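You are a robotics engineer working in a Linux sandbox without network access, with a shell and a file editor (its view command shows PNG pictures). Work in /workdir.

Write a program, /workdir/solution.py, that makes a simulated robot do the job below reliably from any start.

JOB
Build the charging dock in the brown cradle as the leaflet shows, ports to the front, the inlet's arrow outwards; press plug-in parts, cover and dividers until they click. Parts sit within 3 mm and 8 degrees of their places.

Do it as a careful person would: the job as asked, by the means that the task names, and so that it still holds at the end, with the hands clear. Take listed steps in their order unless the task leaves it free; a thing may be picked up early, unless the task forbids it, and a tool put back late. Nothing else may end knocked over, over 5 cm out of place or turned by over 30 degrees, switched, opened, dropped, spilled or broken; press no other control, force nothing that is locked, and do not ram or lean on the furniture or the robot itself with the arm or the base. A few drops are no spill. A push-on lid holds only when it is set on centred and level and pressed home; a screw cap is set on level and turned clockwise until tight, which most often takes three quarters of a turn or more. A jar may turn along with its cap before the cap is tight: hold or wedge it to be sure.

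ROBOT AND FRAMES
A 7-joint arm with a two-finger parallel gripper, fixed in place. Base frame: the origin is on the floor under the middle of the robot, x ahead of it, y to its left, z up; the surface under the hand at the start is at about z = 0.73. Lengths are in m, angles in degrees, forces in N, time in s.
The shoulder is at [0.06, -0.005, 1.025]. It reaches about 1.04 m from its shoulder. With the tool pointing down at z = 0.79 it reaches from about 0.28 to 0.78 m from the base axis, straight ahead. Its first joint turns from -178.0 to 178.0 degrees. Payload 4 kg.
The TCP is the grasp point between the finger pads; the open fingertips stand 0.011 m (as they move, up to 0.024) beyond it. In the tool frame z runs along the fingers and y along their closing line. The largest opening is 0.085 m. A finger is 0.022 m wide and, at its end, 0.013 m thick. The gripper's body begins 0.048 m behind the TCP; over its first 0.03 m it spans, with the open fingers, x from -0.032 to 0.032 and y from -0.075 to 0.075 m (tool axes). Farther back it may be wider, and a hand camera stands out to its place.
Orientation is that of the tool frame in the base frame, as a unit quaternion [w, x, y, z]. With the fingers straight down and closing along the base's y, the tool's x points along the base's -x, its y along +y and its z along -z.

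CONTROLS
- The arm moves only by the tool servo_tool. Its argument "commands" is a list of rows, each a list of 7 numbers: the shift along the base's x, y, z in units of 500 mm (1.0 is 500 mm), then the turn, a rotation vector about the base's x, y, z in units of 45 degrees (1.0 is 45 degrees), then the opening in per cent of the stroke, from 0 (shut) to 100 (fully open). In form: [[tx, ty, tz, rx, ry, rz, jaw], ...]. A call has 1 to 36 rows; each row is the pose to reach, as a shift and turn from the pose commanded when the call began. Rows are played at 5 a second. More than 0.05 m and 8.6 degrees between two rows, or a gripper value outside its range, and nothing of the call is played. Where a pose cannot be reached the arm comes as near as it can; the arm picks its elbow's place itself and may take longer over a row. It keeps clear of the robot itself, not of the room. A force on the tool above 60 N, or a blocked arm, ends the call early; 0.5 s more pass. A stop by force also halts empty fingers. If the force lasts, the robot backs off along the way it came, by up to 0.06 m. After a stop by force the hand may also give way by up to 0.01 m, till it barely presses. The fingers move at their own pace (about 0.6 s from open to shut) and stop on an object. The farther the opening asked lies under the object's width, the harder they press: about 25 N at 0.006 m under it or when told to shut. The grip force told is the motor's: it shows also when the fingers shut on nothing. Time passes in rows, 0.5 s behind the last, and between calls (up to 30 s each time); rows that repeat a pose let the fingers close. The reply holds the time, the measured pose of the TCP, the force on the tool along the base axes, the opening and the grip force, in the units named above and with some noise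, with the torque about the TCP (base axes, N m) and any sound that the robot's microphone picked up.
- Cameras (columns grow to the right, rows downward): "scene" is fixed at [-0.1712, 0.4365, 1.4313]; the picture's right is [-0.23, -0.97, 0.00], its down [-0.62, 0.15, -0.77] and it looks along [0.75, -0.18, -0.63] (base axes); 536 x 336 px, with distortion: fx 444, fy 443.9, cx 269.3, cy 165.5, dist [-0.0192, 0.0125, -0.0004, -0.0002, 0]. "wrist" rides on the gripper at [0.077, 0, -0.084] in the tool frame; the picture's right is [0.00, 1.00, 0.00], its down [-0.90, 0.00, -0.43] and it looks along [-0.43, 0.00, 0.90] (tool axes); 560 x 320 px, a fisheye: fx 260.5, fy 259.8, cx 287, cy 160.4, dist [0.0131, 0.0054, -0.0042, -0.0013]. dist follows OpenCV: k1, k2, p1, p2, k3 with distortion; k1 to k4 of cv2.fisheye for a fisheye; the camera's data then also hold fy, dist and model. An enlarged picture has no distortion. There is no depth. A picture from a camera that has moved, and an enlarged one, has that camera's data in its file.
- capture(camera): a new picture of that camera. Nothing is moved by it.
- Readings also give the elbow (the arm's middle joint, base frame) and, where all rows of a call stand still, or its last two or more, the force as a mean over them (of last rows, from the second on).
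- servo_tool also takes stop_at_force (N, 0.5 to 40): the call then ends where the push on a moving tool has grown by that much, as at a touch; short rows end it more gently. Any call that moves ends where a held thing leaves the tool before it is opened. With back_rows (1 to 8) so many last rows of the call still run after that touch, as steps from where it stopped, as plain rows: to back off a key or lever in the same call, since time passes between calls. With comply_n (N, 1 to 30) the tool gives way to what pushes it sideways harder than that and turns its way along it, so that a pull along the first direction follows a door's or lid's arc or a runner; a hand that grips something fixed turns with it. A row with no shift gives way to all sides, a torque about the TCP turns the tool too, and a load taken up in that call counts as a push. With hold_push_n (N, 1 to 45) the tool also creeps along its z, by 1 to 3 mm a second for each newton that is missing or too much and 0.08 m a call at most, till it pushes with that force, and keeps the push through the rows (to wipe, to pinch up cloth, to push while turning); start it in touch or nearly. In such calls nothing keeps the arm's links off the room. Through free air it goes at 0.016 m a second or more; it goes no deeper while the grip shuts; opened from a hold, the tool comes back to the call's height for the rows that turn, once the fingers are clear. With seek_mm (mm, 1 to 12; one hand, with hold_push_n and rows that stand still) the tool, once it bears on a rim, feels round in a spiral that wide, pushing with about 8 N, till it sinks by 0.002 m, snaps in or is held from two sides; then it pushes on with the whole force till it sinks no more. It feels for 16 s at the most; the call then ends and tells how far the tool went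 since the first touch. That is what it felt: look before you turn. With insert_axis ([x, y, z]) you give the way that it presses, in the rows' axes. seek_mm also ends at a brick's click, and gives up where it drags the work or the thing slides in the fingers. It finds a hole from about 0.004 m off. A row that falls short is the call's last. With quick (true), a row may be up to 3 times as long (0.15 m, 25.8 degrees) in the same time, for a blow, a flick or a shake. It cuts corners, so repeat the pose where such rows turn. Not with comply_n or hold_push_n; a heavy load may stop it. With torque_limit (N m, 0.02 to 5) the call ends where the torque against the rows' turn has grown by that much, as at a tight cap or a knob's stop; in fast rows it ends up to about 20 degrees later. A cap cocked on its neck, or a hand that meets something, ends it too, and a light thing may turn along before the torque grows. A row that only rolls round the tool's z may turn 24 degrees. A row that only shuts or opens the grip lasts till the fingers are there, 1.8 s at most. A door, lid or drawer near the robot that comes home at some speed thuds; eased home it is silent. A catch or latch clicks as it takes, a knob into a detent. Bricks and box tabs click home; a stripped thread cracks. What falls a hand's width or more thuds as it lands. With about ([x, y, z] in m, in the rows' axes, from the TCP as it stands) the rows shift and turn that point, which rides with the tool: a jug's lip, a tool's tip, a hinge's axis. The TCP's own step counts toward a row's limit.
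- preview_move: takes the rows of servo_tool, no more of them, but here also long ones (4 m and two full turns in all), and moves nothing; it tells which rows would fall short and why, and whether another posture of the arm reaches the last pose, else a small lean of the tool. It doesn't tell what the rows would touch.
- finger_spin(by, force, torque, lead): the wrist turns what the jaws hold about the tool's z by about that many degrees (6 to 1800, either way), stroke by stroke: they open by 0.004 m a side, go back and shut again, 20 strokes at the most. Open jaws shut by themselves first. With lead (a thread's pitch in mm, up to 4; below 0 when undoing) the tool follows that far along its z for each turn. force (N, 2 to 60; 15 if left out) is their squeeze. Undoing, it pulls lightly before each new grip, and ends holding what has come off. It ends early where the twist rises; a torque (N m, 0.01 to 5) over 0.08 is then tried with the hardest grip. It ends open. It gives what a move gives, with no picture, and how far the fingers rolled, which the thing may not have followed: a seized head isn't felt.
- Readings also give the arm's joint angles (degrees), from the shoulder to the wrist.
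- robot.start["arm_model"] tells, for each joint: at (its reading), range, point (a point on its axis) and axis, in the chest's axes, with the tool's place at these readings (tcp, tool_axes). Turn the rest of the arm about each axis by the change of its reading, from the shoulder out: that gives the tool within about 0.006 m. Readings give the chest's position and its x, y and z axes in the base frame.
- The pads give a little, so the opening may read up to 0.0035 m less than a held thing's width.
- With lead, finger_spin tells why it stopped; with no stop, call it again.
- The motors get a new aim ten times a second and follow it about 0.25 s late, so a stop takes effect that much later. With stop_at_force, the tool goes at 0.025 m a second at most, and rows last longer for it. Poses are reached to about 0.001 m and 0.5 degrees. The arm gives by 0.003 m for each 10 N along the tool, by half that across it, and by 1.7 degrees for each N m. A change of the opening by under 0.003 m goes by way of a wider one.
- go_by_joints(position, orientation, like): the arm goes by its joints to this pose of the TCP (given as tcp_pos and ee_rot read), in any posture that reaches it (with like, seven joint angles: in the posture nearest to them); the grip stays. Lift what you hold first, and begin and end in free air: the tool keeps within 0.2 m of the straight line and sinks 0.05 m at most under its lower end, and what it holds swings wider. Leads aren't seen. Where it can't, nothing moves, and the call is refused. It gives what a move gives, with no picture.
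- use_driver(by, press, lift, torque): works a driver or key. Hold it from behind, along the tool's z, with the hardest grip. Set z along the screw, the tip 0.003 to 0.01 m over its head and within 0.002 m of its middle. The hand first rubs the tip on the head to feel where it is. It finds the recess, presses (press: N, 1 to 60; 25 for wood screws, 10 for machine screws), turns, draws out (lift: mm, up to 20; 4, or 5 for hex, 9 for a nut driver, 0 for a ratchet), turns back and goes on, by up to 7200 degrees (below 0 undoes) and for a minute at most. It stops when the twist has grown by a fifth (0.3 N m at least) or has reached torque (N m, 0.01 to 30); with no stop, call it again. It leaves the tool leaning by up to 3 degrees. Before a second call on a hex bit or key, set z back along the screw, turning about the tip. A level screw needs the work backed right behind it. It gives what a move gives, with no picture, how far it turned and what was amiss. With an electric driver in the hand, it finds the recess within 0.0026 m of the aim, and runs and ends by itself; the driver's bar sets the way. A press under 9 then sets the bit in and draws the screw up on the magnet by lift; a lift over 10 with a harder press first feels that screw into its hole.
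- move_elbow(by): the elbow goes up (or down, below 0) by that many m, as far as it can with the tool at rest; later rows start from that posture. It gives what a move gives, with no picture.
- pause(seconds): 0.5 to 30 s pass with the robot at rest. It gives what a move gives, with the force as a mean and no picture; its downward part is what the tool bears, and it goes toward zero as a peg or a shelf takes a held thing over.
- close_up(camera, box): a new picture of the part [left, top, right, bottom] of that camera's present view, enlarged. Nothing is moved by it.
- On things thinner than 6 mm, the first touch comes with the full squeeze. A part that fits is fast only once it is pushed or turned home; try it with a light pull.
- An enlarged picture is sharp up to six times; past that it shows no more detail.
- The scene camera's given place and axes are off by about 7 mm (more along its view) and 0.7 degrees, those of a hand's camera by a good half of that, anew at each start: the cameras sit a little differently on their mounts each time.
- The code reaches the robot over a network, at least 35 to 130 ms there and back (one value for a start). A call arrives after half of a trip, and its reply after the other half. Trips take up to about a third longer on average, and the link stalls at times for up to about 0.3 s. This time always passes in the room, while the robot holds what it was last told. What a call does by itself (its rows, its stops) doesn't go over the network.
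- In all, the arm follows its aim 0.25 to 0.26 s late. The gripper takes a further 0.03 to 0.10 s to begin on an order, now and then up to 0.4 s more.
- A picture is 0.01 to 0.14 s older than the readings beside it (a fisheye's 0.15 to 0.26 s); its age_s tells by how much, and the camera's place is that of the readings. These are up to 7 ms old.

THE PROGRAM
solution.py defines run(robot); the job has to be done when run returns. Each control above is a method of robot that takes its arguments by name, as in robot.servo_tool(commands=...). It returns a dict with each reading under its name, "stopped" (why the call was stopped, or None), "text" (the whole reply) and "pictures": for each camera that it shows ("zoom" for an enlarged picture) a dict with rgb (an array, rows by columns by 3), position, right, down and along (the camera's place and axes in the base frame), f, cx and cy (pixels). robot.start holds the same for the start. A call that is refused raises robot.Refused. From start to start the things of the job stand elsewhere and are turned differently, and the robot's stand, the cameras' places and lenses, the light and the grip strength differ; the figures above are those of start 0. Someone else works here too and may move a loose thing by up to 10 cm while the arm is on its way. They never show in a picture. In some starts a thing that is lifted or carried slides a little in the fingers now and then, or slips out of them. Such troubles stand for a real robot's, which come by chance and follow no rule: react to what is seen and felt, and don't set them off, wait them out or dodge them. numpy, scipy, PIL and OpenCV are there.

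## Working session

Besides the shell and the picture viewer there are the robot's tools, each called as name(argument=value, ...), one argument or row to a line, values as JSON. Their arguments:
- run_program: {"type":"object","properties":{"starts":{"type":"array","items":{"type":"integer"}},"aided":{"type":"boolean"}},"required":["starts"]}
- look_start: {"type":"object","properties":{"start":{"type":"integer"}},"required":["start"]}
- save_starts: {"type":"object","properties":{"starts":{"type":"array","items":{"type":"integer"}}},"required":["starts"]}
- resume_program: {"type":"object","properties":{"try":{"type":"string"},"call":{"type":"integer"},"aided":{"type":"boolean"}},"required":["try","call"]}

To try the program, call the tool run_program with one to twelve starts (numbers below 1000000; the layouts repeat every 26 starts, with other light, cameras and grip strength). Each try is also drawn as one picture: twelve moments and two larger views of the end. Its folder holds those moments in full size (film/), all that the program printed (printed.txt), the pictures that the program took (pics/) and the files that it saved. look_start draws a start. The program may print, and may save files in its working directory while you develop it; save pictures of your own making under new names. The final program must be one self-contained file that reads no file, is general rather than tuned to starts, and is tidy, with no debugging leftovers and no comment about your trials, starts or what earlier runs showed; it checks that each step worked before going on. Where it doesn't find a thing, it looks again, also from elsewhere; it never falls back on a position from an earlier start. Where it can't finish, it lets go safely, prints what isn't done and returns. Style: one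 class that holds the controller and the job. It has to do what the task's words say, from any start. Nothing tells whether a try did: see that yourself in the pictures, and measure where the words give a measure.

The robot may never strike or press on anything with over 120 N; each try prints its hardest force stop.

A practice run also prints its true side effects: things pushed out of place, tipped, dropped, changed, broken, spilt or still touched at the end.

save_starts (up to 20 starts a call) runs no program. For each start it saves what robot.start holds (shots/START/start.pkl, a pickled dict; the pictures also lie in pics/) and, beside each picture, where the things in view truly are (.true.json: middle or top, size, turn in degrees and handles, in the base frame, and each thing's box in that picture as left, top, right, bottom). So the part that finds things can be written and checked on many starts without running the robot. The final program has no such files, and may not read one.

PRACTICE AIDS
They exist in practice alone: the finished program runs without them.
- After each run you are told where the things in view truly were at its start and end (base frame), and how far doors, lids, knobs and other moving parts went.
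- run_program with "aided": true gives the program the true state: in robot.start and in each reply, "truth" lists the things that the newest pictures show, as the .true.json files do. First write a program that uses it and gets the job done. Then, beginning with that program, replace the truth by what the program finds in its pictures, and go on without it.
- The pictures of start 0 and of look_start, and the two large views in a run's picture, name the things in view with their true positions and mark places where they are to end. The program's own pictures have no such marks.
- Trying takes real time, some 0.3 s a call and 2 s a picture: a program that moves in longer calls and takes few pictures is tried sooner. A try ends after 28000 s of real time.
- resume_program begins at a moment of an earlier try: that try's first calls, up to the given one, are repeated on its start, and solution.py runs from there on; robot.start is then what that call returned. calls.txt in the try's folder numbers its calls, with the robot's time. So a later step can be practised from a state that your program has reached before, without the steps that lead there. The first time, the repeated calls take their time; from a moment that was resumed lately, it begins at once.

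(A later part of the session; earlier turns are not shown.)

```bash
cd /workdir; cat src/20_shapes.py src/25_models.py
```

```text
# ---------------------------------------------------------------- shapes
# A shape is made of pieces, each with boxes, edges and spots.
# An edge is (start, end, normal of one face, normal of the other face, radius of its rounding).
# A spot is (point, normal, colour, weight); with a weight below 0 it must not have that colour.

def piece(boxes=NO_BOXES, edges=(), spots=()):
    return Record(boxes=boxes, edges=list(edges), spots=list(spots))


def block(x, y, length, width, z0, z1, radius=0.0, edges='all', solid=True):
    """An upright box, with 'all' its edges, those 'above' its foot, its 'top' ones or 'none'."""
    middle, size, E = np.array([x, y, (z0 + z1) / 2]), np.array([length, width, z1 - z0], float), np.eye(3)
    half, lines = size / 2 - radius, []
    for k, a, b in itertools.product(range(3), (-1, 1), (-1, 1)):
        first, second = a * E[(k + 1) % 3], b * E[(k + 2) % 3]
        if (first + second)[2] >= {'all': -1, 'above': 0, 'top': 1, 'none': 2}[edges]:
            at = middle + half * (first + second)
            lines.append((at - half * E[k], at + half * E[k], first, second, radius))
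    return piece(box(middle, size) if solid else NO_BOXES, lines)


def solid(x, y, z):
    return piece(span(x, y, z))


def figure(points, normal=(0, 0, 1)):
    """A closed line on a face."""
    points, normal = np.array(points, float), np.array(normal, float)
    return piece(edges=[(a, b, normal, normal, 0.0) for a, b in zip(points, np.roll(points, -1, 0))])


def rim(x, y, length, width, z):
    """The edge of a pocket or label on a level face."""
    return figure([(x + a * length / 2, y + b * width / 2, z) for a, b in ((-1, -1), (1, -1), (1, 1), (-1, 1))])


def paint(colour, xs, ys, zs, normal=(0, 0, 1), weight=1.0):
    """A grid of spots."""
    return piece(spots=[(p, normal, colour, weight) for p in itertools.product(*map(np.atleast_1d, (xs, ys, zs)))])


def coat(colour, length, width, z0, z1, inset=1.5, count=3):
    """Spots on all faces of an upright box."""
    ends, spots = np.array([(-length / 2, length / 2), (-width / 2, width / 2), (z0, z1)]), []
    for k, side in itertools.product(range(3), (0, 1)):
        grid = [[ends[i, side]] if i == k else np.linspace(*(ends[i] + (inset, -inset)), count) for i in range(3)]
        spots += paint(colour, *grid, normal=np.eye(3)[k] * (2 * side - 1)).spots
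    return piece(spots=spots)


def make_shape(spacing, *pieces, skin=None):
    """Boxes, spots, and points about every spacing mm along the edges; skin is the colour of the first piece."""
    rows = []
    for number, part in enumerate(pieces):
        for a, b, first, second, radius in part.edges:
            steps = length(b - a) / spacing
            count = max(1, int(round(min(steps, 4 * np.sqrt(steps)))))
            rows += [[*(a + (b - a) * (i + 1) / (count + 1)), *unit(b - a), *first, *second, radius, number]
                     for i in range(count)]
    rows, boxes = np.array(rows), np.vstack([p.boxes for p in pieces])
    spots, normals, colours, weights = map(np.array, zip(*itertools.chain(*(p.spots for p in pieces))))
    hull = corners(boxes).reshape(-1, 3)
    low, high = hull.min(0), hull.max(0)
    return Record(points=rows[:, :3], along=rows[:, 3:6], faces=rows[:, 6:12].reshape(-1, 2, 3), radius=rows[:, 12],
                  spots=spots.astype(float), normals=normals.astype(float), colours=colours, weights=weights,
                  boxes=boxes, hull=hull, middle=(low + high) / 2, size=high - low, skin=skin,
                  body=np.nonzero(rows[:, 13] == 0)[0])


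# ---------------------------------------------------------------- the things on the bench
# Each has its origin in the middle of its foot, x to the right and y to the back as it sits in the dock.

SIDES = (-1, 1)
FRONT, BACK, DOWN = (0, -1, 0), (0, 1, 0), (0, 0, -1)
PORT_COLOURS = ('blue', 'orange', 'blue', 'blue', 'orange')
PORT_XS = (-50, -25, 0, 25, 50)
SLOT_XS = (-66, -22, 22, 66)
TRAY_SLOTS = [(-143.5, 17.1, 4.2)] + [(41 * i, 13.2, 3.6) for i in (-0.5, 0.5, 1.5, 2.5, 3.5)]


def port_shape(colour, wide, high):
    """A module with its blade below and its connector in front."""
    mouth = [(a * wide / 2, -9, 18.4 + b * high / 2) for a, b in ((-1, -1), (1, -1), (1, 1), (-1, 1))]
    return make_shape(2.5, block(0, 0, 18, 14, 6, 26, 0.8), block(0, 0, 12, 2.4, 0, 6, 0.2), figure(mouth, FRONT),
                      solid((-wide / 2, wide / 2), (-9, -7), (18.4 - high / 2, 18.4 + high / 2)),
                      coat(colour, 18, 14, 6, 26, count=2), paint(colour, (-3, 0, 3), 7, 18.4, BACK, 2),
                      paint(colour, (-3, 0, 3), -9, 18.4, FRONT, -2),
                      *[paint('gold', (-3, 3), 1.2 * s, 2.5, (0, s, 0), 0.5) for s in SIDES],
                      *[paint(colour, (-3, 3), 1.2 * s, 2.5, (0, s, 0), -1) for s in SIDES],
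                      paint(colour, (-3, 0, 3), 0, 0, DOWN, -2), skin=colour)


def divider_shape():
    """A plate with round upper corners and a tab below."""
    arc = [(11 + 12 * np.cos(a), 42 + 12 * np.sin(a)) for a in np.radians(np.linspace(0, 90, 5))]
    line, plate = [(23, 6), *arc, *[(-y, z) for y, z in arc[::-1]], (-23, 6)], solid((-2.5, 2.5), (-23, 23), (6, 47))
    for a, b in zip(line, line[1:] + line[:1]):
        out = unit(np.array([0, b[1] - a[1], a[0] - b[0]]))
        plate.edges += [(np.array([2.5 * s, *a]), np.array([2.5 * s, *b]), np.array([s, 0.0, 0]), out, 0.0) for s in SIDES]
        if min(a[1], b[1]) > 30:
            plate.spots.append(((0, *np.mean([a, b], 0)), out, 'teal', 1.0))
    faces = [part for s in SIDES for part in (paint('teal', 2.5 * s, (-19, 0, 19), (10, 28, 46), (s, 0, 0), 0.5),
                                              paint('teal', 2.5 * s, (-10, 10), 3, (s, 0, 0), 0.5),
                                              paint('teal', 0, (-20, 20), 1, (s, 0, 0), -1))]
    return make_shape(3, plate, solid((-2.5, 2.5), (-17, 17), (6, 54)), block(0, 0, 4.5, 30, 0, 6), *faces, skin='teal')


SLOPE = pose((0, 0, 3.4), turn(0, 60))
SHEET = apply(SLOPE, [(-210, 2, 0), (210, 2, 0), (210, 297, 0), (-210, 297, 0)])

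SHAPES = dict(
    leaflet=make_shape(
        8, figure(SHEET, SLOPE[:3, 2]), piece(placed(span((-210, 210), (0, 297), (-250, 0)), SLOPE)),
        *[paint('white', (-203, 203), s / 2, 3.4 + 0.866 * s, SLOPE[:3, 2]) for s in (8, 40, 80, 120)],
        paint('green', (-222, 222), (0, 20), 0), paint('green', (-200, -160, 160, 200), -8, 0)),
    cradle=make_shape(
        6, block(0, 0, 222, 90, 0, 16, 0.3, 'top', False), rim(0, 0, 189.6, 59.6, 14), rim(0, -39, 50.2, 9.2, 16),
        solid((-111, 111), (-45, 45), (0, 8)), *[solid((-111, 111), (29.8 * s, 45 * s), (8, 16)) for s in SIDES],
        *[solid((94.8 * s, 111 * s), (-30, 30), (8, 16)) for s in SIDES],
        paint('brown', np.linspace(-106, 106, 11), 39, 16), paint('brown', (-106, -80, -50, 50, 80, 106), -39, 16),
        paint('brown', (-106, 106), (-20, 0, 20), 16), paint('brown', (-70, -25, 25, 70), 0, 8),
        paint('brown', (-22, 0, 22), -39, 16, weight=-1)),
    tray=make_shape(
        6, block(0, 0, 345, 110, 0, 14, 0, 'top'), rim(-140.7, 24, 19.6, 25.6, 14),
        rim(-46.9, 24, 12, 31.5, 14), *[rim(x, -33, 19.6, 15.7, 14) for x in (-102.5, -61.5)],
        *[rim(x, -33, length, width, 14) for x, length, width in TRAY_SLOTS],
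        paint('beige', np.linspace(-167, 167, 9), (-50, -12, 50), 14),
        paint('beige', np.linspace(-160, 160, 5), (-63, 63), 14, weight=-0.5),
        paint('beige', (-181, 181), (-40, 0, 40), 14, weight=-1)),
    case=make_shape(
        4, block(0, 0, 188, 58, 0, 11, 0.8, 'top', False), block(0, 0, 183.2, 53.4, 11, 17.5, 0, 'top', False),
        rim(5, 0, 131, 47.2, 16.3), rim(-65.5, 0, 3.6, 47.2, 16.3), rim(-79.5, 0, 19.5, 25, 16.3),
        rim(83.2, 0, 11.6, 30.9, 16.3), solid((-94, 94), (-29, 29), (0, 4)),
        *[solid((-94, 94), (23.6 * s, 29 * s), (0, 11)) for s in SIDES],
        *[solid((-91.6, 91.6), (23.6 * s, 26.7 * s), (11, 17.5)) for s in SIDES],
        *[solid(x, (-24, 24), (0, 17.5)) for x in ((-91.6, -89.3), (-69.7, -67.3), (-63.7, -60.5), (70.5, 77.4), (89, 91.6))],
        *[solid(x, (y * s, 24 * s), (0, 17.5)) for s in SIDES for x, y in (((-90, -69), 12.5), ((77, 90), 15.5))],
        paint('grey', np.linspace(-50, 60, 6), (-12, 12), 7), paint('grey', (-88, -76, 74, 88), (-22, 22), 17.5),
        paint('grey', np.linspace(-60, 60, 5), (-26, 26), 17.5)),
    board=make_shape(
        3, block(0, 0, 130, 46, 0, 1.6, 0, 'top'), *[block(x, -15.5, 19, 9, 1.6, 9, 0.4, 'above') for x in PORT_XS],
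        *[rim(x, -15.5, 12.8, 3.3, 7.9) for x in PORT_XS], block(-50.8, 12.6, 23, 10, 1.6, 9.3, 0.4, 'above'),
        block(0, 11, 16, 20.5, 1.6, 17.6, 1.5, 'above'), block(0, 11, 23.7, 14, 1.6, 16.3, 0.3, 'above'),
        *[block(26 * s, 12.5, 10, 4, 1.6, 13.6, 0.5, 'above') for s in SIDES], solid((40, 63), (7, 19), (1.6, 15)),
        *[paint(c, (x - 7, x + 7), (-19, -12), 9) for x, c in zip(PORT_XS, PORT_COLOURS)],
        paint('red', (-59, -43), (9, 16), 9.3), paint('yellow', (-4, 4), (5, 11, 17), 17.6)),
    cover=make_shape(
        4, block(0, 0, 188, 58, 0, 36, 0, 'above'), *[rim(x, 0, 5.75, 30.75, 35.2) for x in SLOT_XS],
        paint('white', (-89, -78, -44, 0, 44, 78, 89), (-24, 0, 24), 36), paint('white', SLOT_XS, (-8, 8), 36, weight=-1),
        paint('recess', np.add(PORT_XS, 5), -29, 17.5, FRONT, 3), paint('recess', np.subtract(PORT_XS, 5), 29, 17.5, BACK, -3)),
    blue=port_shape('blue', 13.2, 5.5),
    orange=port_shape('orange', 8.5, 3.2),
    fuse=make_shape(2.5, block(0, 0, 22, 11, 6, 25, 0.8), block(0, 0, 16, 3, 0, 6, 0.2), coat('red', 22, 11, 6, 25, count=2),
                    *[paint('red', (-4, 4), 1.5 * s, 2.5, (0, s, 0), -1) for s in SIDES],
                    paint('red', (-4, 0, 4), 0, 0, DOWN, -2), skin='red'),
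    sink=make_shape(
        2.5, block(0, 0, 18, 14, 0, 18, 0.3, solid=False), solid((-9, 9), (-7, 7), (0, 26)),
        *[block(3.36 * i - 8.4, 0, 1.2, 14, 18, 26, 0, 'above', False) for i in range(6)],
        paint('fins', (-6, -2, 2, 6), (-4, 0, 4), 26), *[paint('fins', (-5, 0, 5), 7 * s, 23, (0, s, 0), 0.5) for s in SIDES]),
    inlet=make_shape(
        2.5, block(0, 0, 18.6, 24, 0, 25.6, 0.5), figure([(-6.4, 0, 25.6), (4.1, 5.5, 25.6), (4.1, -5.5, 25.6)]),
        coat('dark', 18.6, 24, 0, 25.6, count=2), paint('mark', -3, (-4, 4), 25.6, weight=-2),
        paint('mark', 2.6, (-3, 0, 3), 25.6, weight=2), paint('mark', (-3, -0.5), 0, 25.6, weight=2),
        paint('mark', (-2, 0, 2), (-1, 1), 0, DOWN, -2), paint('slate', 0, (-9, 9), 0, DOWN), skin='dark'),
    fan=make_shape(2.5, block(0, 0, 10, 30, 0, 30, 0.5), coat('dark', 10, 30, 0, 30, count=2),
                   paint('slate', (-2, 2), (-6, 0, 6), 30), skin='dark'),
    wall=make_shape(3, block(0, 0, 3, 46, 0, 33.5, 0.3), coat('yellow', 3, 46, 8, 33.5), skin='yellow'),
    divider=divider_shape())

LARGE = ('tray', 'case', 'cover', 'board')
BLADED = ('blue', 'orange', 'fuse')
PLATES = ('wall', 'divider')

# What gives each kind away: a colour, at about this height and over about this size.
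SIGNS_OF = dict(tray=('beige', 14, 80), cover=('white', 36, 50), case=('grey', 8, 50), board=('yellow', 17, 14), blue=('blue', 17, 16),
                orange=('orange', 20, 16), fuse=('red', 20, 14), inlet=('dark', 24, 20), fan=('slate', 30, 13),
                sink=('fins', 27, 14), wall=('yellow', 14, 35), divider=('teal', 18, 45))


def seat(kind, host, x, y, z, depth, clicks=False, yaw=0):
    """A place for a part in its host's frame; the part slides in over this depth."""
    return Record(kind=kind, host=host, pose=flat(x, y, z, yaw), depth=depth, clicks=clicks)


STEPS = [seat('case', 'cradle', 0, 0, 8, 8), seat('board', 'case', 5, 0, 7.2, 10.3),
         seat('fan', 'case', 83.2, 0, 4, 13.5), seat('wall', 'case', -65.5, 0, 3.6, 13.9), seat('inlet', 'case', -79.5, 0, 4, 13.5),
         *[seat('sink', 'board', x, 12.5, 1.9, 11.7, True) for x in (-26, 26)], seat('fuse', 'board', -50.8, 12.6, 3.3, 6, True),
         *[seat(colour, 'board', x, -15.5, 3, 6, True) for colour, x in zip(PORT_COLOURS, PORT_XS)],
         seat('cover', 'case', 0, 0, 11, 6.5, True), *[seat('divider', 'cover', x, 0, 30, 6, True) for x in SLOT_XS]]
STANDS = [seat('wall', 'tray', -94, 24, 5, 9), *[seat('divider', 'tray', 47 * i, 24, 8, 6) for i in range(4)],
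          seat('fuse', 'tray', TRAY_SLOTS[0][0], -33, 8, 6), *[seat(kind, 'tray', -94, 24, 8, 6, yaw=90) for kind in BLADED],
          *[seat(colour, 'tray', x, -33, 8, 6) for colour in ('blue', 'orange') for x, _, _ in TRAY_SLOTS]]
COUNTS = dict(cover=1, case=1, board=1, blue=3, orange=2, fuse=1, inlet=1, fan=1, sink=2, wall=1, divider=4)
EITHER_WAY = ('fan', 'wall', 'sink', 'fuse', 'divider')
TELLING_AXES = dict(cover=1, blue=1, orange=1, inlet=2)

# The workplace, seen from the cradle: the table, the room's wall and the chargers under test.
TABLE = span((-700, 900), (-260, 330), (-40, 0))
FURNITURE = np.vstack([span((-700, 900), (270, 400), (0, 900)), span((345, 900), (90, 320), (0, 110)),
                       span((360, 900), (-40, 90), (0, 30))])
TABLE_HEIGHT = 730.0
WORK_AREA = ((-390, 365), (-248, 215))
STATIONS = ((0, -10, 0), (-270, 70, 0), (-260, -130, 0), (-20, -150, 0), (240, -140, 0), (230, 20, 0))
BY_CRADLE = dict(cradle=np.eye(4), tray=flat(-110, -125), leaflet=flat(0, 61.3))
BENCH = make_shape(
    20, block(0, 0, 222, 90, 0, 16, 0, 'top'), block(-110, -125, 345, 110, 0, 14, 0, 'top'),
    paint('brown', np.linspace(-100, 100, 7), (-30, 0, 34), 14, weight=2),
    paint('beige', np.linspace(-270, 50, 8), (-168, -140), 14),
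    paint('green', np.linspace(-270, 100, 8), -208, 0), paint('green', (135, 200), (-40, 20), 0),
    *[paint('white', np.linspace(-190, 190, 6), 60 + s / 2, 0.866 * s, (0, -0.866, 0.5)) for s in (30, 150, 260)])
```

```bash
cd /workdir; cat src/30_edges.py
```

```text
# ---------------------------------------------------------------- fitting shapes to pictures

def make_view(rgb, camera, f, cx, cy, distance, hand=NO_BOXES):
    """A pinhole picture of things at about this distance; hand holds boxes in the camera's frame that block it."""
    view = Record(rgb=rgb, camera=np.eye(4), f=f, middle=np.array([cx, cy]), size=np.array(rgb.shape[1::-1]),
                  distance=distance, covered=np.zeros(rgb.shape[:2], np.uint8), layers={})
    for points in corners(hand):
        cv2.fillConvexPoly(view.covered, cv2.convexHull(project(view, points)[0].astype(np.int32)), 255)
    view.camera = camera
    return view


def blurred(view, grade=0):
    if grade not in view.layers:
        view.layers[grade] = cv2.GaussianBlur(view.rgb.astype(np.float32), (0, 0), (0.8, 1.5, 3.0)[grade])
    return view.layers[grade]


def in_turn(views):
    """The views one by one; where they are many, each drops its maps after its turn."""
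    for view in views:
        yield view
        if len(views) > 6:
            view.layers.clear()


def project(view, points):
    """Pixels and depths of points."""
    local = view.camera[:3, :3].T @ points.reshape(-1, 3).T - (view.camera[:3, 3] @ view.camera[:3, :3])[:, None]
    pixels = local[:2] * (view.f / np.maximum(local[2], 1.0)) + view.middle[:, None]
    return pixels.T.reshape(*points.shape[:-1], 2), local[2].reshape(points.shape[:-1])


def sample(image, pixels):
    """Values of an image at pixels of any shape."""
    count = pixels.size // 2
    at = np.zeros((count // 256 + 1, 256, 2), np.float32)
    at.reshape(-1, 2)[:count] = pixels.reshape(-1, 2)
    values = cv2.remap(image, at, None, cv2.INTER_LINEAR, borderMode=cv2.BORDER_REPLICATE)
    return values.reshape((-1,) + image.shape[2:])[:count].reshape(pixels.shape[:-1] + image.shape[2:])


def open_to(view, points):
    """Pixels of points, and which of them the picture holds clear of its border and of the hand."""
    pixels, depth = project(view, points)
    x, y = pixels[..., 0], pixels[..., 1]
    inside = (x > 3) & (y > 3) & (x < view.size[0] - 4) & (y < view.size[1] - 4) & (depth > 20)
    return pixels, inside & (sample(view.covered, pixels) == 0)


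def outline(shape, T, view, screens=NO_BOXES):
    """The points of a shape's edges that a view shows, with the edges' normals in the picture."""
    R, eye = T[:3, :3], view.camera[:3, 3]
    points, along = apply(T, shape.points), shape.along @ R.T
    first, second = shape.faces[:, 0] @ R.T, shape.faces[:, 1] @ R.T
    rays = unit(points - eye)
    facing = -np.stack([dot(first, rays), dot(second, rays)])
    crease = facing.min(0) > 0
    side = unit(np.cross(along, rays))
    side *= np.sign(dot(side, first + second))[:, None]
    points = points + shape.radius[:, None] * np.where(crease[:, None], unit(first + second), side)
    pixels, depth = project(view, points)
    keep = (facing.max(0) > 0.02) & ~(crease & (facing.min(0) < 0.1)) & open_to(view, points)[1]
    index = np.nonzero(keep & (np.abs(dot(along, rays)) < 0.97))[0]
    screens = np.vstack([grown(placed(shape.boxes, T), -0.45), screens])
    on_face = dot(first, second)[:, None]
    index = index[~hidden((points + 1.5 * on_face * first)[index], eye, screens)]
    tangent = unit(project(view, points[index] + 0.1 * along[index])[0] - pixels[index])
    return Record(index=index, points=points[index], pixels=pixels[index], depth=depth[index], tangent=tangent,
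                  normal=tangent[:, ::-1] * (-1, 1), crease=crease[index])


def match_edges(shape, T, view, screens, reach):
    """For each outline point, the way (mm) to the picture's edge within reach and how that edge moves with it."""
    seen = outline(shape, T, view, screens)
    if not len(seen.index):
        return None
    scale = view.f / seen.depth
    step = np.maximum(reach * scale / 7, 0.45)
    image = blurred(view, int(np.searchsorted((1.3, 2.6), step.mean())))
    offsets = np.arange(-9, 10) * step[:, None]
    line = seen.pixels[:, None] + offsets[..., None] * seen.normal[:, None]
    spread = (np.maximum(step, 1.5)[:, None] * seen.tangent)[:, None]
    profile = sample(image, np.stack([line - spread, line, line + spread])).mean(0)
    slope = length(profile[:, 2:] - profile[:, :-2])
    strength = slope / (length(profile[:, 1:-1]) + 60) / np.minimum(step, 1.0)[:, None]
    peak = (slope[:, 1:-1] >= slope[:, :-2]) & (slope[:, 1:-1] > slope[:, 2:])
    merit = peak * np.sqrt(np.minimum(strength[:, 1:-1], 0.25)) * np.exp(-0.5 * (np.arange(-7, 8) / 5.5) ** 2)
    rows, best = np.arange(len(merit)), merit.argmax(1) + 1
    before, at, after = (slope[rows, best + k] for k in (-1, 0, 1))
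    fine = np.clip(0.5 * (before - after) / np.minimum(before - 2 * at + after, -1e-6), -0.5, 0.5)
    seen.miss = (best - 8 + fine) * step / scale
    seen.weight = np.clip((strength[rows, best] - 0.015) / 0.05, 0, 1) * (merit.max(1) > 0)
    seen.grain = 1 / scale
    slant = dot(seen.normal, seen.pixels - view.middle) / view.f
    seen.pull = np.column_stack([seen.normal, -slant]) @ view.camera[:3, :3].T
    return seen


def twist_rows(seen, about):
    """How the misses change with a shift (mm) and a turn (degrees) about a point."""
    return np.hstack([seen.pull, np.radians(np.cross(seen.points - about, seen.pull))])


def robust_solve(found, stiffness, off, reach):
    """The change that best makes up for the misses, where springs of this stiffness are stretched by off already."""
    change = np.zeros(len(off))
    for slack in (3, 1.5, 1):
        H, g = stiffness.copy(), -stiffness @ off
        for seen, J in found:
            width = np.maximum(0.45 * reach * slack, 0.9 * seen.grain)
            w = seen.weight / (1 + ((seen.miss - J @ change) / width) ** 2) ** 2 / (0.2 ** 2 + seen.grain ** 2)
            H += J.T @ (J * w[:, None])
            g += J.T @ (w * seen.miss)
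        change = np.linalg.solve(H, g)
    return change


def fit(shape, T, views, screens=NO_BOXES, reaches=(3, 2, 1.2, 0.7), prior=None):
    """Moves a shape till its edges lie on those of the views.

    prior is (pose, axes, six standard deviations along and about these axes).
    """
    anchor, axes, spread = prior or (T, np.eye(3), (3, 3, 3, 8, 8, 8))
    frame = np.kron(np.eye(2), axes)
    stiffness = frame @ np.diag(1 / np.square(np.array(spread, float))) @ frame.T
    for reach in reaches:
        about = apply(T, shape.middle)
        found = [(s, twist_rows(s, about)) for s in (match_edges(shape, T, v, screens, reach) for v in in_turn(views)) if s]
        off = np.concatenate([about - apply(anchor, shape.middle), rotation_vector(T[:3, :3] @ anchor[:3, :3].T)])
        twist = robust_solve(found, stiffness, off, reach)
        T = pose(about + twist[:3], rotation(twist[3:])) @ pose(-about) @ T
    return T


def support(shape, T, views, screens=NO_BOXES):
    """The share of a shape's visible edges that the views bear out."""
    found = [s for s in (match_edges(shape, T, v, screens, 0.8) for v in in_turn(views)) if s]
    hits = sum((s.weight * np.exp(-0.5 * s.miss ** 2 / (0.3 ** 2 + (0.6 * s.grain) ** 2))).sum() for s in found)
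    return hits / (sum(len(s.miss) for s in found) + 6)


def calibrate(things, views, mount, reaches):
    """Fits the camera's mount, the table's height and the poses of level things to views from several sides."""
    size = 7 + 3 * len(things)
    stiffness = np.diag(1 / np.square([5, 5, 5, 0.6, 0.6, 0.6, 0.05] + [20] * (size - 7)))
    total = np.zeros(size)
    for reach in reaches:
        found = []
        for view, i, thing in ((view, *numbered) for view in in_turn(views) for numbered in enumerate(things)):
            screens = np.vstack([placed(t.shape.boxes, t.pose) for t in things if t is not thing])
            seen = match_edges(thing.shape, thing.pose, view, screens, reach)
            if seen:
                J = np.zeros((len(seen.miss), size))
                J[:, :6] = -twist_rows(seen, view.camera[:3, 3]) @ np.kron(np.eye(2), view.camera[:3, :3])
                J[:, [7 + 3 * i, 8 + 3 * i, 6, 9 + 3 * i]] = twist_rows(seen, thing.pose[:3, 3])[:, [0, 1, 2, 5]]
                found.append((seen, J))
        change = robust_solve(found, stiffness, total, reach)
        total += change
        mount = mount @ pose(change[:3], rotation(change[3:6]))
        for view in views:
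            view.camera = view.tool @ mount
        for thing, (x, y, yaw) in zip(things, change[7:].reshape(-1, 3)):
            thing.pose = pose(thing.pose[:3, 3] + (x, y, change[6]), turn(2, yaw) @ thing.pose[:3, :3])
    return mount
```

```bash
cd /workdir; cat src/35_find.py
```

```text
# ---------------------------------------------------------------- finding things in pictures

# Ranges of hue (degrees), of saturation plus a quarter of the brightness (per cent), and of brightness (to 255).
ANY = (-999, 999)
COLOURS = dict(
    green=((105, 162), (27, 70), ANY), brown=((12, 31), (40, 78), ANY), beige=((30, 62), (24, 56), (85, 999)),
    white=(ANY, (-9, 45), (150, 999)), grey=(ANY, (-9, 31), (80, 200)), slate=(ANY, (-9, 28), (-99, 125)),
    blue=((198, 235), (42, 999), ANY), orange=((16, 37), (76, 999), ANY), red=((-12, 14), (52, 999), ANY),
    yellow=((37, 64), (62, 999), ANY), gold=((31, 52), (42, 85), ANY), teal=((156, 192), (36, 999), ANY))


def colour_map(view, colour):
    """How far each pixel is of a colour, from 0 to 1."""
    if colour == 'dark':
        return np.maximum(colour_map(view, 'slate'), np.clip((42 - np.max(cv2.split(blurred(view)), 0)) / 10, 0, 1))
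    if colour == 'recess':
        light, size = np.mean(cv2.split(blurred(view)), 0), 2 * int(6 * view.f / view.distance) + 3
        dip = cv2.morphologyEx(light, cv2.MORPH_BLACKHAT, np.ones((size, size)))
        return np.clip((dip / (light + dip + 10) - 0.1) / 0.15, 0, 1)
    if colour in ('fins', 'mark'):
        light = np.min(cv2.split(blurred(view)), 0)
        size = 2 * int((1.3 if colour == 'fins' else 7) * view.f / view.distance) + 3
        thin = cv2.morphologyEx(light, cv2.MORPH_TOPHAT, np.ones((size, size))) / (light + 20)
        if colour == 'mark':
            return np.clip((thin - 0.25) / 0.15, 0, 1) * np.clip((light - 70) / 30, 0, 1)
        stripes = np.clip((thin - 0.12) / 0.12, 0, 1) * np.clip((light - 60) / 30, 0, 1)
        return np.minimum(cv2.blur(stripes, (2 * size - 1,) * 2) * 3, 1)
    hue, saturation, brightness = cv2.split(cv2.cvtColor(blurred(view), cv2.COLOR_RGB2HSV))
    share = 1.0
    for value, (low, high), soft in zip(((hue + 30) % 360 - 30, 100 * saturation + brightness / 10, brightness),
                                        COLOURS[colour], (5, 8, 25)):
        share = share * np.clip(np.minimum(value - low, high - value) / soft + 0.5, 0, 1)
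    return share


def edge_map(view):
    """Edges as vectors of twice their angle, so that both senses of an edge look alike."""
    image = blurred(view)
    dx, dy = (cv2.Sobel(image, cv2.CV_32F, *order, scale=1 / 4) for order in ((1, 0), (0, 1)))
    vectors = np.dstack([dot(dx, dx) - dot(dy, dy), 2 * dot(dx, dy)])
    strength = np.sqrt(length(vectors)) / (length(image) + 60)
    share = np.clip((strength - 0.02) / 0.05, 0, 1) * np.minimum(strength / cv2.dilate(strength + 1e-6, np.ones((3, 3))), 1) ** 2
    return unit(vectors) * share[..., None]


def read(view, name, pixels, blur=0.0):
    """Values of a colour's map or of the edges' map, blurred by about so many mm."""
    level = int(round(2 * np.log2(max(blur * view.f / view.distance, 1))))
    if (name, 0) not in view.layers:
        view.layers[name, 0] = (edge_map(view) if name == 'edges' else colour_map(view, name)).astype(np.float32)
    if (name, level) not in view.layers:
        sigma = 2 ** (level / 2)
        shrink = max(1, int(sigma / 1.4))
        small = cv2.resize(view.layers[name, 0], np.maximum(view.size // shrink, 1), interpolation=cv2.INTER_AREA)
        gain = float(np.hypot(1, sigma)) if name == 'edges' else 1
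        view.layers[name, level] = gain * cv2.GaussianBlur(small, (0, 0), sigma / shrink)
    image = view.layers[name, level]
    scale = image.shape[1::-1] / view.size
    return sample(image, pixels if (scale == 1).all() else pixels * scale + (scale - 1) / 2)


def contrast(shape, poses, view, blur):
    """For many poses: how far the skin's colour ends at each point of the body's silhouette, and which points count."""
    R, at = poses[:, :3, :3].transpose(0, 2, 1), poses[:, None, :3, 3]
    points, faces = shape.points[shape.body[::2]], shape.faces[shape.body[::2]]
    rays = (view.camera[:3, 3] - at) @ R.transpose(0, 2, 1) - points
    (inner, seen), (outer, clear) = (
        open_to(view, (points + faces.sum(1) * (shape.radius[0] / 1.2 + side * max(blur, 1))) @ R + at) for side in SIDES)
    seen &= clear & ((dot(rays, faces[:, 0]) > 0) != (dot(rays, faces[:, 1]) > 0))
    return (read(view, shape.skin, inner, blur) - read(view, shape.skin, outer, blur)) * seen, seen


def likeness(shape, poses, views, blur):
    """How well the views' colours and edges agree with a shape at each of many poses."""
    R, at = poses[:, :3, :3].transpose(0, 2, 1), poses[:, None, :3, 3]
    some = slice(None, None, len(shape.points) // 70 + 1)
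    spots, points, along = shape.spots @ R + at, shape.points[some] @ R + at, shape.along[some] @ R
    totals = np.zeros((6, len(poses)))
    for view in in_turn(views):
        eye = (view.camera[:3, 3] - at) @ R.transpose(0, 2, 1)
        pixels, seen = open_to(view, spots)
        weight = seen * np.abs(shape.weights) * np.clip(4 * dot(unit(eye - shape.spots), shape.normals), 0, 1)
        for colour in set(shape.colours):
            these = shape.colours == colour
            value = read(view, colour, pixels[:, these], blur)
            totals[0] += (np.where(shape.weights[these] > 0, value, 1 - value) * weight[:, these]).sum(1)
        totals[1] += weight.sum(1)
        pixels, seen = open_to(view, points)
        rays = eye - shape.points[some]
        seen &= (dot(rays, shape.faces[some, 0]) > 0) | (dot(rays, shape.faces[some, 1]) > 0)
        dx, dy = np.moveaxis(unit(project(view, points + along)[0] - pixels), 2, 0)
        edges = read(view, 'edges', pixels, blur)
        totals[2] += (np.minimum(edges[..., 0] * (dy * dy - dx * dx) - edges[..., 1] * 2 * dx * dy, 1) * seen).sum(1)
        totals[3] += seen.sum(1)
        if shape.skin:
            totals[4:] += np.sum(contrast(shape, poses, view, blur), 2)
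    return totals[0] / (totals[1] + 2) + totals[2] / (totals[3] + 10) + totals[4] / (totals[5] + 5)


def climb(shape, poses, views, steps, keep, level=True):
    """Lets each pose climb by random steps to where it is most like the views; the best ones are returned first."""
    chance, poses = np.random.default_rng(0), np.array(poses)
    arm = np.linalg.norm(shape.size) / 2
    for step in steps:
        for size in (step, step / 2):
            twist = chance.normal(size=(len(poses), 14, 6)) * size * (1, 1, not level, not level, not level, 1)
            twist[:, 0] = 0
            tried = np.repeat(poses, 14, 0)
            middles = tried[:, :3, :3] @ shape.middle + tried[:, :3, 3] + twist.reshape(-1, 6)[:, :3]
            tried[:, :3, :3] = Rotation.from_rotvec(twist.reshape(-1, 6)[:, 3:] / arm).as_matrix() @ tried[:, :3, :3]
            tried[:, :3, 3] = middles - tried[:, :3, :3] @ shape.middle
            scores = likeness(shape, tried, views, 0.6 * step).reshape(-1, 14)
            poses = tried.reshape(-1, 14, 4, 4)[np.arange(len(poses)), scores.argmax(1)]
        order = np.argsort(-scores.max(1))[:max(keep, len(poses) // 2)]
        poses = poses[order]
    return poses[:keep]


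def nearby(shape, T, views):
    """The few level poses near a pose in which a large thing is most like the views."""
    poses = np.array([T @ flat(x, y, 0, yaw) for x in range(-80, 81, 5) for y in range(-40, 41, 5) for yaw in range(-6, 7, 3)])
    scores = np.concatenate([likeness(shape, part, views, 4) for part in np.array_split(poses, 4)])
    return poses[np.argsort(-scores)[:5]]


def peaks(views, colour, grid, size, screens=NO_BOXES, least=0.1):
    """The points of a level grid round which the views show a colour over about this size, the best first."""
    total, count = np.zeros((2,) + grid.shape[:2])
    for view in in_turn(views):
        pixels, seen = open_to(view, grid)
        seen[seen] = ~hidden(grid[seen], view.camera[:3, 3], screens)
        total += read(view, colour, pixels, 1.5) * seen
        count += seen
    share, width = total / (count + 0.3), size / np.linalg.norm(grid[0, 1] - grid[0, 0])
    share = ndimage.gaussian_filter(share, width / 3.5) - 0.7 * ndimage.gaussian_filter(share, width)
    found = (share >= ndimage.maximum_filter(share, int(width) | 1)) & (share > least)
    return grid[found][np.argsort(-share[found])]


def level_grid(T, xs, ys, z, pitch):
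    return apply(T, np.stack(np.meshgrid(np.arange(*xs, pitch), np.arange(*ys, pitch), [z]), -1)[:, :, 0])


def cropped(views, point, size):
    """The parts of those views, five at most, that best show a field of this size round a point."""
    parts = []
    for view in views:
        (middle,), (depth,) = project(view, point[None])
        half = size / 2 * view.f / max(depth, 50)
        low, high = (np.clip(middle + s * half, 0, view.size).astype(int) for s in SIDES)
        if depth > 50 and (high - low).min() > half:
            window = np.s_[low[1]:high[1], low[0]:high[0]]
            parts.append(Record(rgb=view.rgb[window], camera=view.camera, f=view.f, middle=view.middle - low, size=high - low,
                                distance=depth, covered=np.ascontiguousarray(view.covered[window]), layers={}))
    return sorted(parts, key=lambda part: -np.prod(part.size) * part.distance / part.f ** 2)[:5]


def views_of(shape, T, views):
    return cropped(views, apply(T, shape.spots.mean(0)), 50 + length(shape.size))


def agreement(shape, T, views, screens=NO_BOXES):
    """The share of a shape's visible spots that have their colour in the views."""
    spots, normals = apply(T, shape.spots), shape.normals @ T[:3, :3].T
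    screens, hits, total = np.vstack([grown(placed(shape.boxes, T), -0.45), screens]), 0, 1
    for view in views:
        eye = view.camera[:3, 3]
        pixels, seen = open_to(view, spots)
        seen &= ~hidden(spots + normals, eye, screens)
        weight = seen * np.abs(shape.weights) * np.clip(4 * dot(unit(eye - spots), normals) - 0.4, 0, 1)
        for colour in set(shape.colours[weight > 0]):
            these = shape.colours == colour
            value = read(view, colour, pixels[these])
            hits += np.where(shape.weights[these] > 0, value, 1 - value) @ weight[these]
        total += weight.sum()
    return hits / total


def verdict(shape, T, views, screens=NO_BOXES):
    """From 0 to 1: how well the views bear out a shape's edges and colours."""
    shares = [support(shape, T, views, screens), agreement(shape, T, views, screens)]
    if shape.skin:
        totals, points = np.array([0.0, 3.0]), apply(T, shape.points[shape.body[::2]])
        for view in views:
            totals += np.concatenate(contrast(shape, T[None], view, 0)) @ ~hidden(points, view.camera[:3, 3], screens)
        shares.append(np.clip(1.15 * totals[0] / totals[1], 0, 1))
    return np.prod(shares) ** (1 / len(shares))


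QUARTER_TURNS = Rotation.create_group('O').as_matrix().round()
FACES_DOWN = [np.eye(3), turn(0, -90), turn(0, 90), turn(1, 90), turn(1, -90), turn(0, 180)]


def resting(shape, R):
    """The pose of a shape with these axes that stands on z = 0 with its middle over the origin."""
    return pose((*-(R @ shape.middle)[:2], -(shape.hull @ R[2]).min()), R)


def levelled(shape, T):
    """The nearest pose in which one of a shape's faces is level."""
    k = np.abs(T[2, :3]).argmax()
    R = Rotation.align_vectors([(0, 0, 1)], [T[:3, k] * np.sign(T[2, k])])[0].as_matrix() @ T[:3, :3]
    return pose(apply(T, shape.middle) - R @ shape.middle, R)


def plumb(points, boxes):
    """For each box and each point, whether the point lies over or under the box."""
    axes = boxes[:, 6:].reshape(-1, 3, 3)
    local = ((points - boxes[:, None, :3]) * (1, 1, 0)) @ axes
    return (np.abs(local) < boxes[:, None, 3:6]).all(2)


def floors_at(point, boxes, reach):
    """The heights of the highest of some level boxes under a point and round it."""
    spots = point + reach * np.array([(0, 0, 0), (1, 0, 0), (-1, 0, 0), (0, 1, 0), (0, -1, 0)])
    tops = boxes[:, 2] + boxes[:, 5]
    return np.unique(np.where(plumb(spots, boxes), tops[:, None], tops.min()).max(0).round(1))


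def lies_flat(kind, T):
    return kind in PLATES and abs(T[2, 0]) > 0.997


def bedded(shape, T, boxes):
    """The nearest pose in which a face is level and rests on the boxes under it, if these are close."""
    T = levelled(shape, T)
    drop = apply(T, shape.hull)[:, 2].min() - floors_at(apply(T, shape.middle), boxes, 0)[0]
    return shifted(T, (0, 0, -drop)) if abs(drop) < 2 else T


def footing(shape, T, world):
    """From 0 to 1: how likely it is that a thing rests like this."""
    boxes = placed(shape.boxes, T)
    afloat, sunk = gap(boxes, np.vstack([world.ground, world.loose]), 10), -gap(boxes, world.firm, 1)
    leaning, on_edge = np.abs(T[2, :3]).max() < 0.96, shape.size[0] < 6 and abs(T[2, 0]) < 0.4
    return (1 - 0.03 * np.clip(max(afloat, sunk) - 1, 0, 8)) * (1 - 0.04 * leaning - 0.04 * (T[2, 2] < 0.98) - 0.15 * on_edge)


def best_fit(shape, poses, views, screens, spread=(3, 3, 3, 8, 8, 8), reaches=(2, 1.2, 0.7), odds=lambda T: 1):
    """The verdict and pose of the best of some poses, after fitting each."""
    poses = [fit(shape, T, views, screens, reaches, (T, np.eye(3), spread)) for T in poses]
    return max(((verdict(shape, T, views, screens) * odds(T), T) for T in poses), key=lambda found: found[0])


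LEVEL = (5, 5, 0.3, 0.1, 0.1, 5)
STANDING = (1, 1, 0.5, 2, 3, 2)
LEANING = (2, 2, 0.5, 4, 4, 3)


def lead(kind, T, views, screens):
    """By how much the views bear out a pose better than they do the thing turned end for end."""
    shape, body = SHAPES[kind], pose(SHAPES[kind].boxes[0, :3] * (0, 0, 1))
    turned = [T @ body @ pose(R=turn(axis, 180)) @ inverse(body) for axis in ((0, 1, 2) if kind == 'inlet' else (2,))]
    scores = [np.sqrt(support(shape, U, views, screens) * agreement(shape, U, views, screens)) for U in (T, *turned)]
    return scores[0] - max(scores[1:])


def match_large(shape, seed, floor, views, screens):
    """The verdict and best pose of a large thing that stands on its foot, or else leans, near a seed."""
    starts = [flat(*seed[:2], floor, yaw) @ flat(x * shape.size[0], 0)
              for yaw in range(0, 360, 15) for x in (-0.25, 0, 0.25)]
    poses = [T @ flat(0, 0, 0, yaw) for T in climb(shape, starts, views, (14, 8, 4, 2), 2) for yaw in (0, 180)]
    level = best_fit(shape, poses, views, screens, LEVEL, (4, 2, 1.2, 0.7))
    if not 0.15 < level[0] < 0.72:
        return level
    tipped = [pose(T[:3, 3] + (0, 0, 12), T[:3, :3] @ turn(0, roll) @ turn(1, pitch))
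              for T in (level[1], level[1] @ flat(0, 0, 0, 180)) for roll in (-25, 0, 25) for pitch in (-12, 0, 12)]
    poses = [T @ flat(0, 0, 0, yaw) for T in climb(shape, tipped, views, (10, 8, 5, 3, 2), 2, level=False) for yaw in (0, 180)]
    return max(level, best_fit(shape, poses, views, screens, reaches=(4, 2, 1.2, 0.7), odds=lambda T: 0.92), key=lambda f: f[0])


def match_small(shape, starts, views, screens, odds):
    """The verdict and best pose of a small thing that may stand, lie or lean near some starting poses."""
    wide = (7, 5) * int(shape.size.max() > 40)
    level = climb(shape, starts, views, (*wide, 4, 2.5, 1.5), 12)
    upright = climb(shape, starts[starts[:, 2, 2] > 0.9], views, (*wide, 4, 2.5, 1.5, 0.8), 2)
    free = climb(shape, [*level, *upright], views, (*wide[1:], 4, 3, 2, 1.2, 0.7), 3, level=False)
    score, T = max(best_fit(shape, [*level[:2], *free], views, screens, odds=odds),
                   best_fit(shape, upright, views, screens, LEVEL, odds=odds), key=lambda found: found[0])
    if score > 0.45:
        body = pose(shape.boxes[0, :3])
        others = [T @ body @ pose(R=R) @ inverse(body) for R in QUARTER_TURNS]
        others = [(verdict(shape, U, views, screens) * odds(U), U) for U in others]
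        others = [U for _, U in sorted(others, key=lambda found: -found[0])[:8]]
        score, T = max((score, T), best_fit(shape, others, views, screens, odds=odds), key=lambda found: found[0])
    return score, T


def search(kind, count, views, area, world):
    """Up to count things of a kind within a level grid, as (verdict, pose), the best first.

    world has the boxes of the ground that they may stand on, of its firm part without pockets, of the loose things and
    of all that screens the view; for each of its slots, the poses in which such a thing may stand there; and its
    mirages are points where a closer look has found no such thing.
    """
    shape, (colour, height, size) = SHAPES[kind], SIGNS_OF[kind]
    seeds = peaks(views, colour, area + (0, 0, height), size, world.screens)
    seeds = seeds[~plumb(seeds, world.loose).any(0)]
    found = [best_fit(shape, poses, views_of(shape, poses[0], views), world.screens, LEANING, (3, 2, 1.2, 0.7))
             for poses in world.slots if length((area - poses[0][:3, 3])[..., :2]).min() < 5]

    def trust(point):
        return 0.85 ** sum(length((point - mirage)[:2]) < 15 for mirage in world.mirages)

    if kind in LARGE:
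        found += [match_large(shape, seed, floor, cropped(views, seed, 2 * shape.size[0]), world.screens)
                  for seed in seeds[:3] for floor in floors_at(seed, world.ground, 0)]
    elif sum(score > 0.62 for score, _ in found) < count:
        trials, field = [], 30 + 1.7 * shape.size.max()
        for seed in seeds[:16]:
            near = cropped(views, seed, field)
            starts = np.array([flat(*seed[:2], floor, yaw) @ resting(shape, R) for floor in floors_at(seed, world.ground, 10)
                               for R in FACES_DOWN for yaw in range(0, 360, 30)])
            first = starts[np.argsort(-likeness(shape, starts, near, 3))[:8]]
            trials.append((trust(seed) * likeness(shape, climb(shape, first, near, (4, 2), 1), near, 1)[0], starts, seed))
        trials.sort(key=lambda trial: -trial[0])
        found += [match_small(shape, starts, cropped(views, seed, field), world.screens,
                              lambda T: footing(shape, T, world)) for _, starts, seed in trials[:count + 2]]
    kept, taken = [], world.loose
    for score, T in sorted(found, key=lambda f: -f[0] * trust(apply(f[1], shape.middle))):
        if len(kept) < count and gap(placed(shape.boxes, T), taken) > -min(3, shape.size.min() / 4):
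            kept.append((score, T))
            taken = np.vstack([taken, placed(shape.boxes, T)])
    return kept
```

```bash
cd /workdir; cat src/40_grips.py
```

```text
# ---------------------------------------------------------------- grips

PAD = np.array([(x, 0, z) for x in np.arange(-10, 11, 2) for z in np.arange(-23.25, 0, 1.5)])
PAD_CELL = 3.0
MARGINS = (6.0, 3.0, 1.7)

# The boxes by which the large parts are held, with the middle of their weight.
HANDLES = dict(case=(np.vstack([span((-25, 25), (-26.7, 26.7), (11, 17.5)), span((-25, 25), (-29, 29), (0, 11))]), (0, 0, 7)),
               cover=(span((-25, 25), (-29, 29), (0, 36)), (0, 0, 24)),
               board=(np.vstack([span((-11.85, 11.85), (4, 18), (1.6, 16.3)), span((-8, 8), (0.75, 21.25), (1.6, 16.8))]), (0, 4, 5)))


def grip_set(rows, own=NO_BOXES, rough=False):
    """Grips from rows of (the tool's pose in the part's frame, width, weakness); own are the part's boxes to keep off."""
    tools, widths, weakness = map(np.array, zip(*rows))
    return Record(tools=tools, widths=widths, weakness=weakness, own=own, rough=rough)


def grazing_grips(shape):
    """Ways to pinch a flat-lying plate by its side edges, with a corner of each fingertip just over the floor."""
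    thickness, width, tall = shape.size
    for side, pitch, height in itertools.product(SIDES, (0, 30, 45, 60), (25, 30, 37)):
        R = turn(2, 90 - 90 * side) @ turn(1, 90 + pitch)
        corner = np.array([side * (thickness / 2 - 0.7), 0, height])
        if height < tall - 3:
            yield pose(corner + 11 * R[:, 0] - tip_of(width) * R[:, 2], R), width, 3 + abs(height - tall / 2) / 20


@functools.cache
def grips_of(kind):
    """The ways to pinch a kind of part between two of its faces."""
    shape = SHAPES[kind]
    handle, weight_at = HANDLES.get(kind, (shape.boxes, shape.boxes[0, :3]))
    hull, rows = corners(handle).reshape(-1, 3), []
    axes = dict(case=(1,), cover=(1,), board=(0, 1)).get(kind, range(3))
    for axis, pitch in itertools.product(axes, range(0, 360, 15)):
        R = np.roll(np.eye(3), axis - 1, 0) @ turn(1, pitch)
        if kind in LARGE and R[2, 2] > -0.7:
            continue
        low, high = (hull @ R[:, 2]).min(), (hull @ R[:, 2]).max()
        depths = np.arange(low + 4.5, min(high + 2, low + 26), 1.75)
        sideways = weight_at @ R[:, 0] + np.array([0, -3, 3, -7, 7] + [-12, 12] * (kind == 'board'))
        tips = np.array([(x, 0, z) for x in sideways for z in depths]) @ R.T
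        over = (np.delete(np.abs((tips[:, None] + PAD @ R.T)[:, :, None] - handle[:, :3]) - handle[:, 3:6], axis, 3) < 0).all(3)
        faces = [np.where(over, s * handle[:, axis] + handle[:, 3 + axis], -99).max(2) for s in SIDES]
        outer = [face.max(1) for face in faces]
        touch = (faces[0] > outer[0][:, None] - 0.3) & (faces[1] > outer[1][:, None] - 0.3) & over.any(2)
        for tip, patch, left, right in zip(tips, touch, *outer):
            if patch.sum() * PAD_CELL >= 15:
                tip[axis], middle = (right - left) / 2, PAD[patch].mean(0)
                lever = np.linalg.norm(np.delete(tip + R @ middle - weight_at, axis) * (1, 1))
                weakness = 70 / (patch.sum() * PAD_CELL) + 0.05 * abs(middle[0]) + lever * (0.1 if kind in LARGE else 0.02)
                rows.append((pose(tip - tip_of(left + right) * R[:, 2], R), left + right, weakness))
    if kind in PLATES:
        rows += grazing_grips(shape)
    rows += [(T @ flat(0, 0, 0, 180), width, weakness) for T, width, weakness in rows]
    return grip_set(rows, shape.boxes[gaps(shape.boxes, handle) > -3] if kind == 'board' else NO_BOXES)


def grabs_of(shape, T):
    """Rough ways to pinch a small part as it lies, with the pads askew to its faces."""
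    rows = []
    for heading, pitch, roll in itertools.product(range(0, 360, 12), range(-60, 61, 15), range(-30, 31, 10)):
        R = T[:3, :3].T @ pointing(heading, pitch) @ turn(0, roll)
        across, (x, _, z) = shape.hull @ R[:, 1], shape.boxes[0, :3] @ R
        width, skew = np.ptp(across), np.degrees(np.arccos(min(np.abs(R[:, 1]).max(), 1)))
        rows += [(pose(R @ (x, across.min() + width / 2, z + beyond - tip_of(width)), R), width, skew / 6 + 6 / (beyond + 1.5))
                 for beyond in (0, 2.5, 5)]
    return grip_set(rows, rough=True)


@functools.cache
def hand_round(width, margin):
    return hand_boxes(min(width + 2 * margin, STROKE), width)


def room_for(tools, widths, margin, around):
    """The clearance of the hand at each of many poses, with its fingers a margin away from widths."""
    hands = np.array([hand_round(width, margin) for width in widths.round(1)])
    return gaps(placed(hands, tools).reshape(-1, 15), around, 7).reshape(len(tools), -1).min(1)


def grip_costs(arm, grips, T, around, among=True):
    """For each grip on a part at a pose: its cost (infinite where it cannot be), the fingers' margin and the arm's posture."""
    tools, around = T @ grips.tools, np.vstack([around, placed(grips.own, T)])
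    costs, best, joints = np.full(len(tools), np.inf), np.zeros(len(tools)), np.zeros((len(tools), 7))
    index = np.nonzero((tools[:, 2, 2] < -0.2) & among)[0]
    q, strain = postures(arm, tools[index])
    joints[index] = q[np.arange(len(index)), strain.argmin(1)]
    on_the_way = [strain_of(arm, poses) for poses in (hovering(tools[index]), flat(0, 0, 45) @ tools[index])]
    strain = np.max([strain.min(1), *on_the_way], 0) + 3 * (1 + tools[index, 2, 2])
    open_yet = np.isfinite(strain)
    for margin in MARGINS:
        index, strain = index[open_yet], strain[open_yet]
        if not len(index):
            break
        room = np.minimum(room_for(tools[index], grips.widths[index], margin, around), margin)
        cost = np.where(room > 0.3, 3 / (np.abs(room) + 0.3) + strain, np.inf)
        best[index] = np.where(cost < costs[index], margin, best[index])
        costs[index] = np.minimum(cost, costs[index])
        open_yet = (room < 0.6 * margin) & (room > 1 - margin)
    return costs, best, joints


def rake_starts(shape, T, way):
    """Poses of the shut hand just behind a small thing, from which it can rake the thing along a level way, and their costs."""
    heading, pitch, roll, height, aside = np.random.default_rng(0).uniform((0, 0, 0, 0.2, -6), (360, 68, 360, 0.7, 6), (24000, 5)).T
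    R = turns(2, heading) @ turns(1, 180 - pitch) @ turns(2, roll)
    fingers = [(11 * a, b * (8 if back < 5 else 13.5), tip_of(0) - back) for a in SIDES for b in SIDES for back in range(0, 37, 3)]
    hull, points, across = apply(T, shape.hull), fingers @ R.swapaxes(1, 2), np.cross((0, 0, 1), way)
    z = hull[:, 2].min() + height * np.ptp(hull[:, 2]) - points[..., 2].min(1)
    low = points[..., 2] + z[:, None] < hull[:, 2].max() + 1
    behind = (hull @ way).min() - np.where(low, points @ way, -np.inf).max(1) - 3
    beside = apply(T, shape.middle) @ across - np.average(points @ across, 1, low) + aside
    tools = np.tile(np.eye(4), (len(R), 1, 1))
    tools[:, :3, :3], tools[:, :3, 3] = R, np.column_stack([behind, beside, z]) @ np.array([way, across, (0, 0, 1)])
    return tools, 4 * height + 3 * (1 + R[:, 2, 2]) + 3 * np.abs(across @ R[:, :, :2] / np.hypot(R[:, 0, :2], R[:, 1, :2])).min(1)
```

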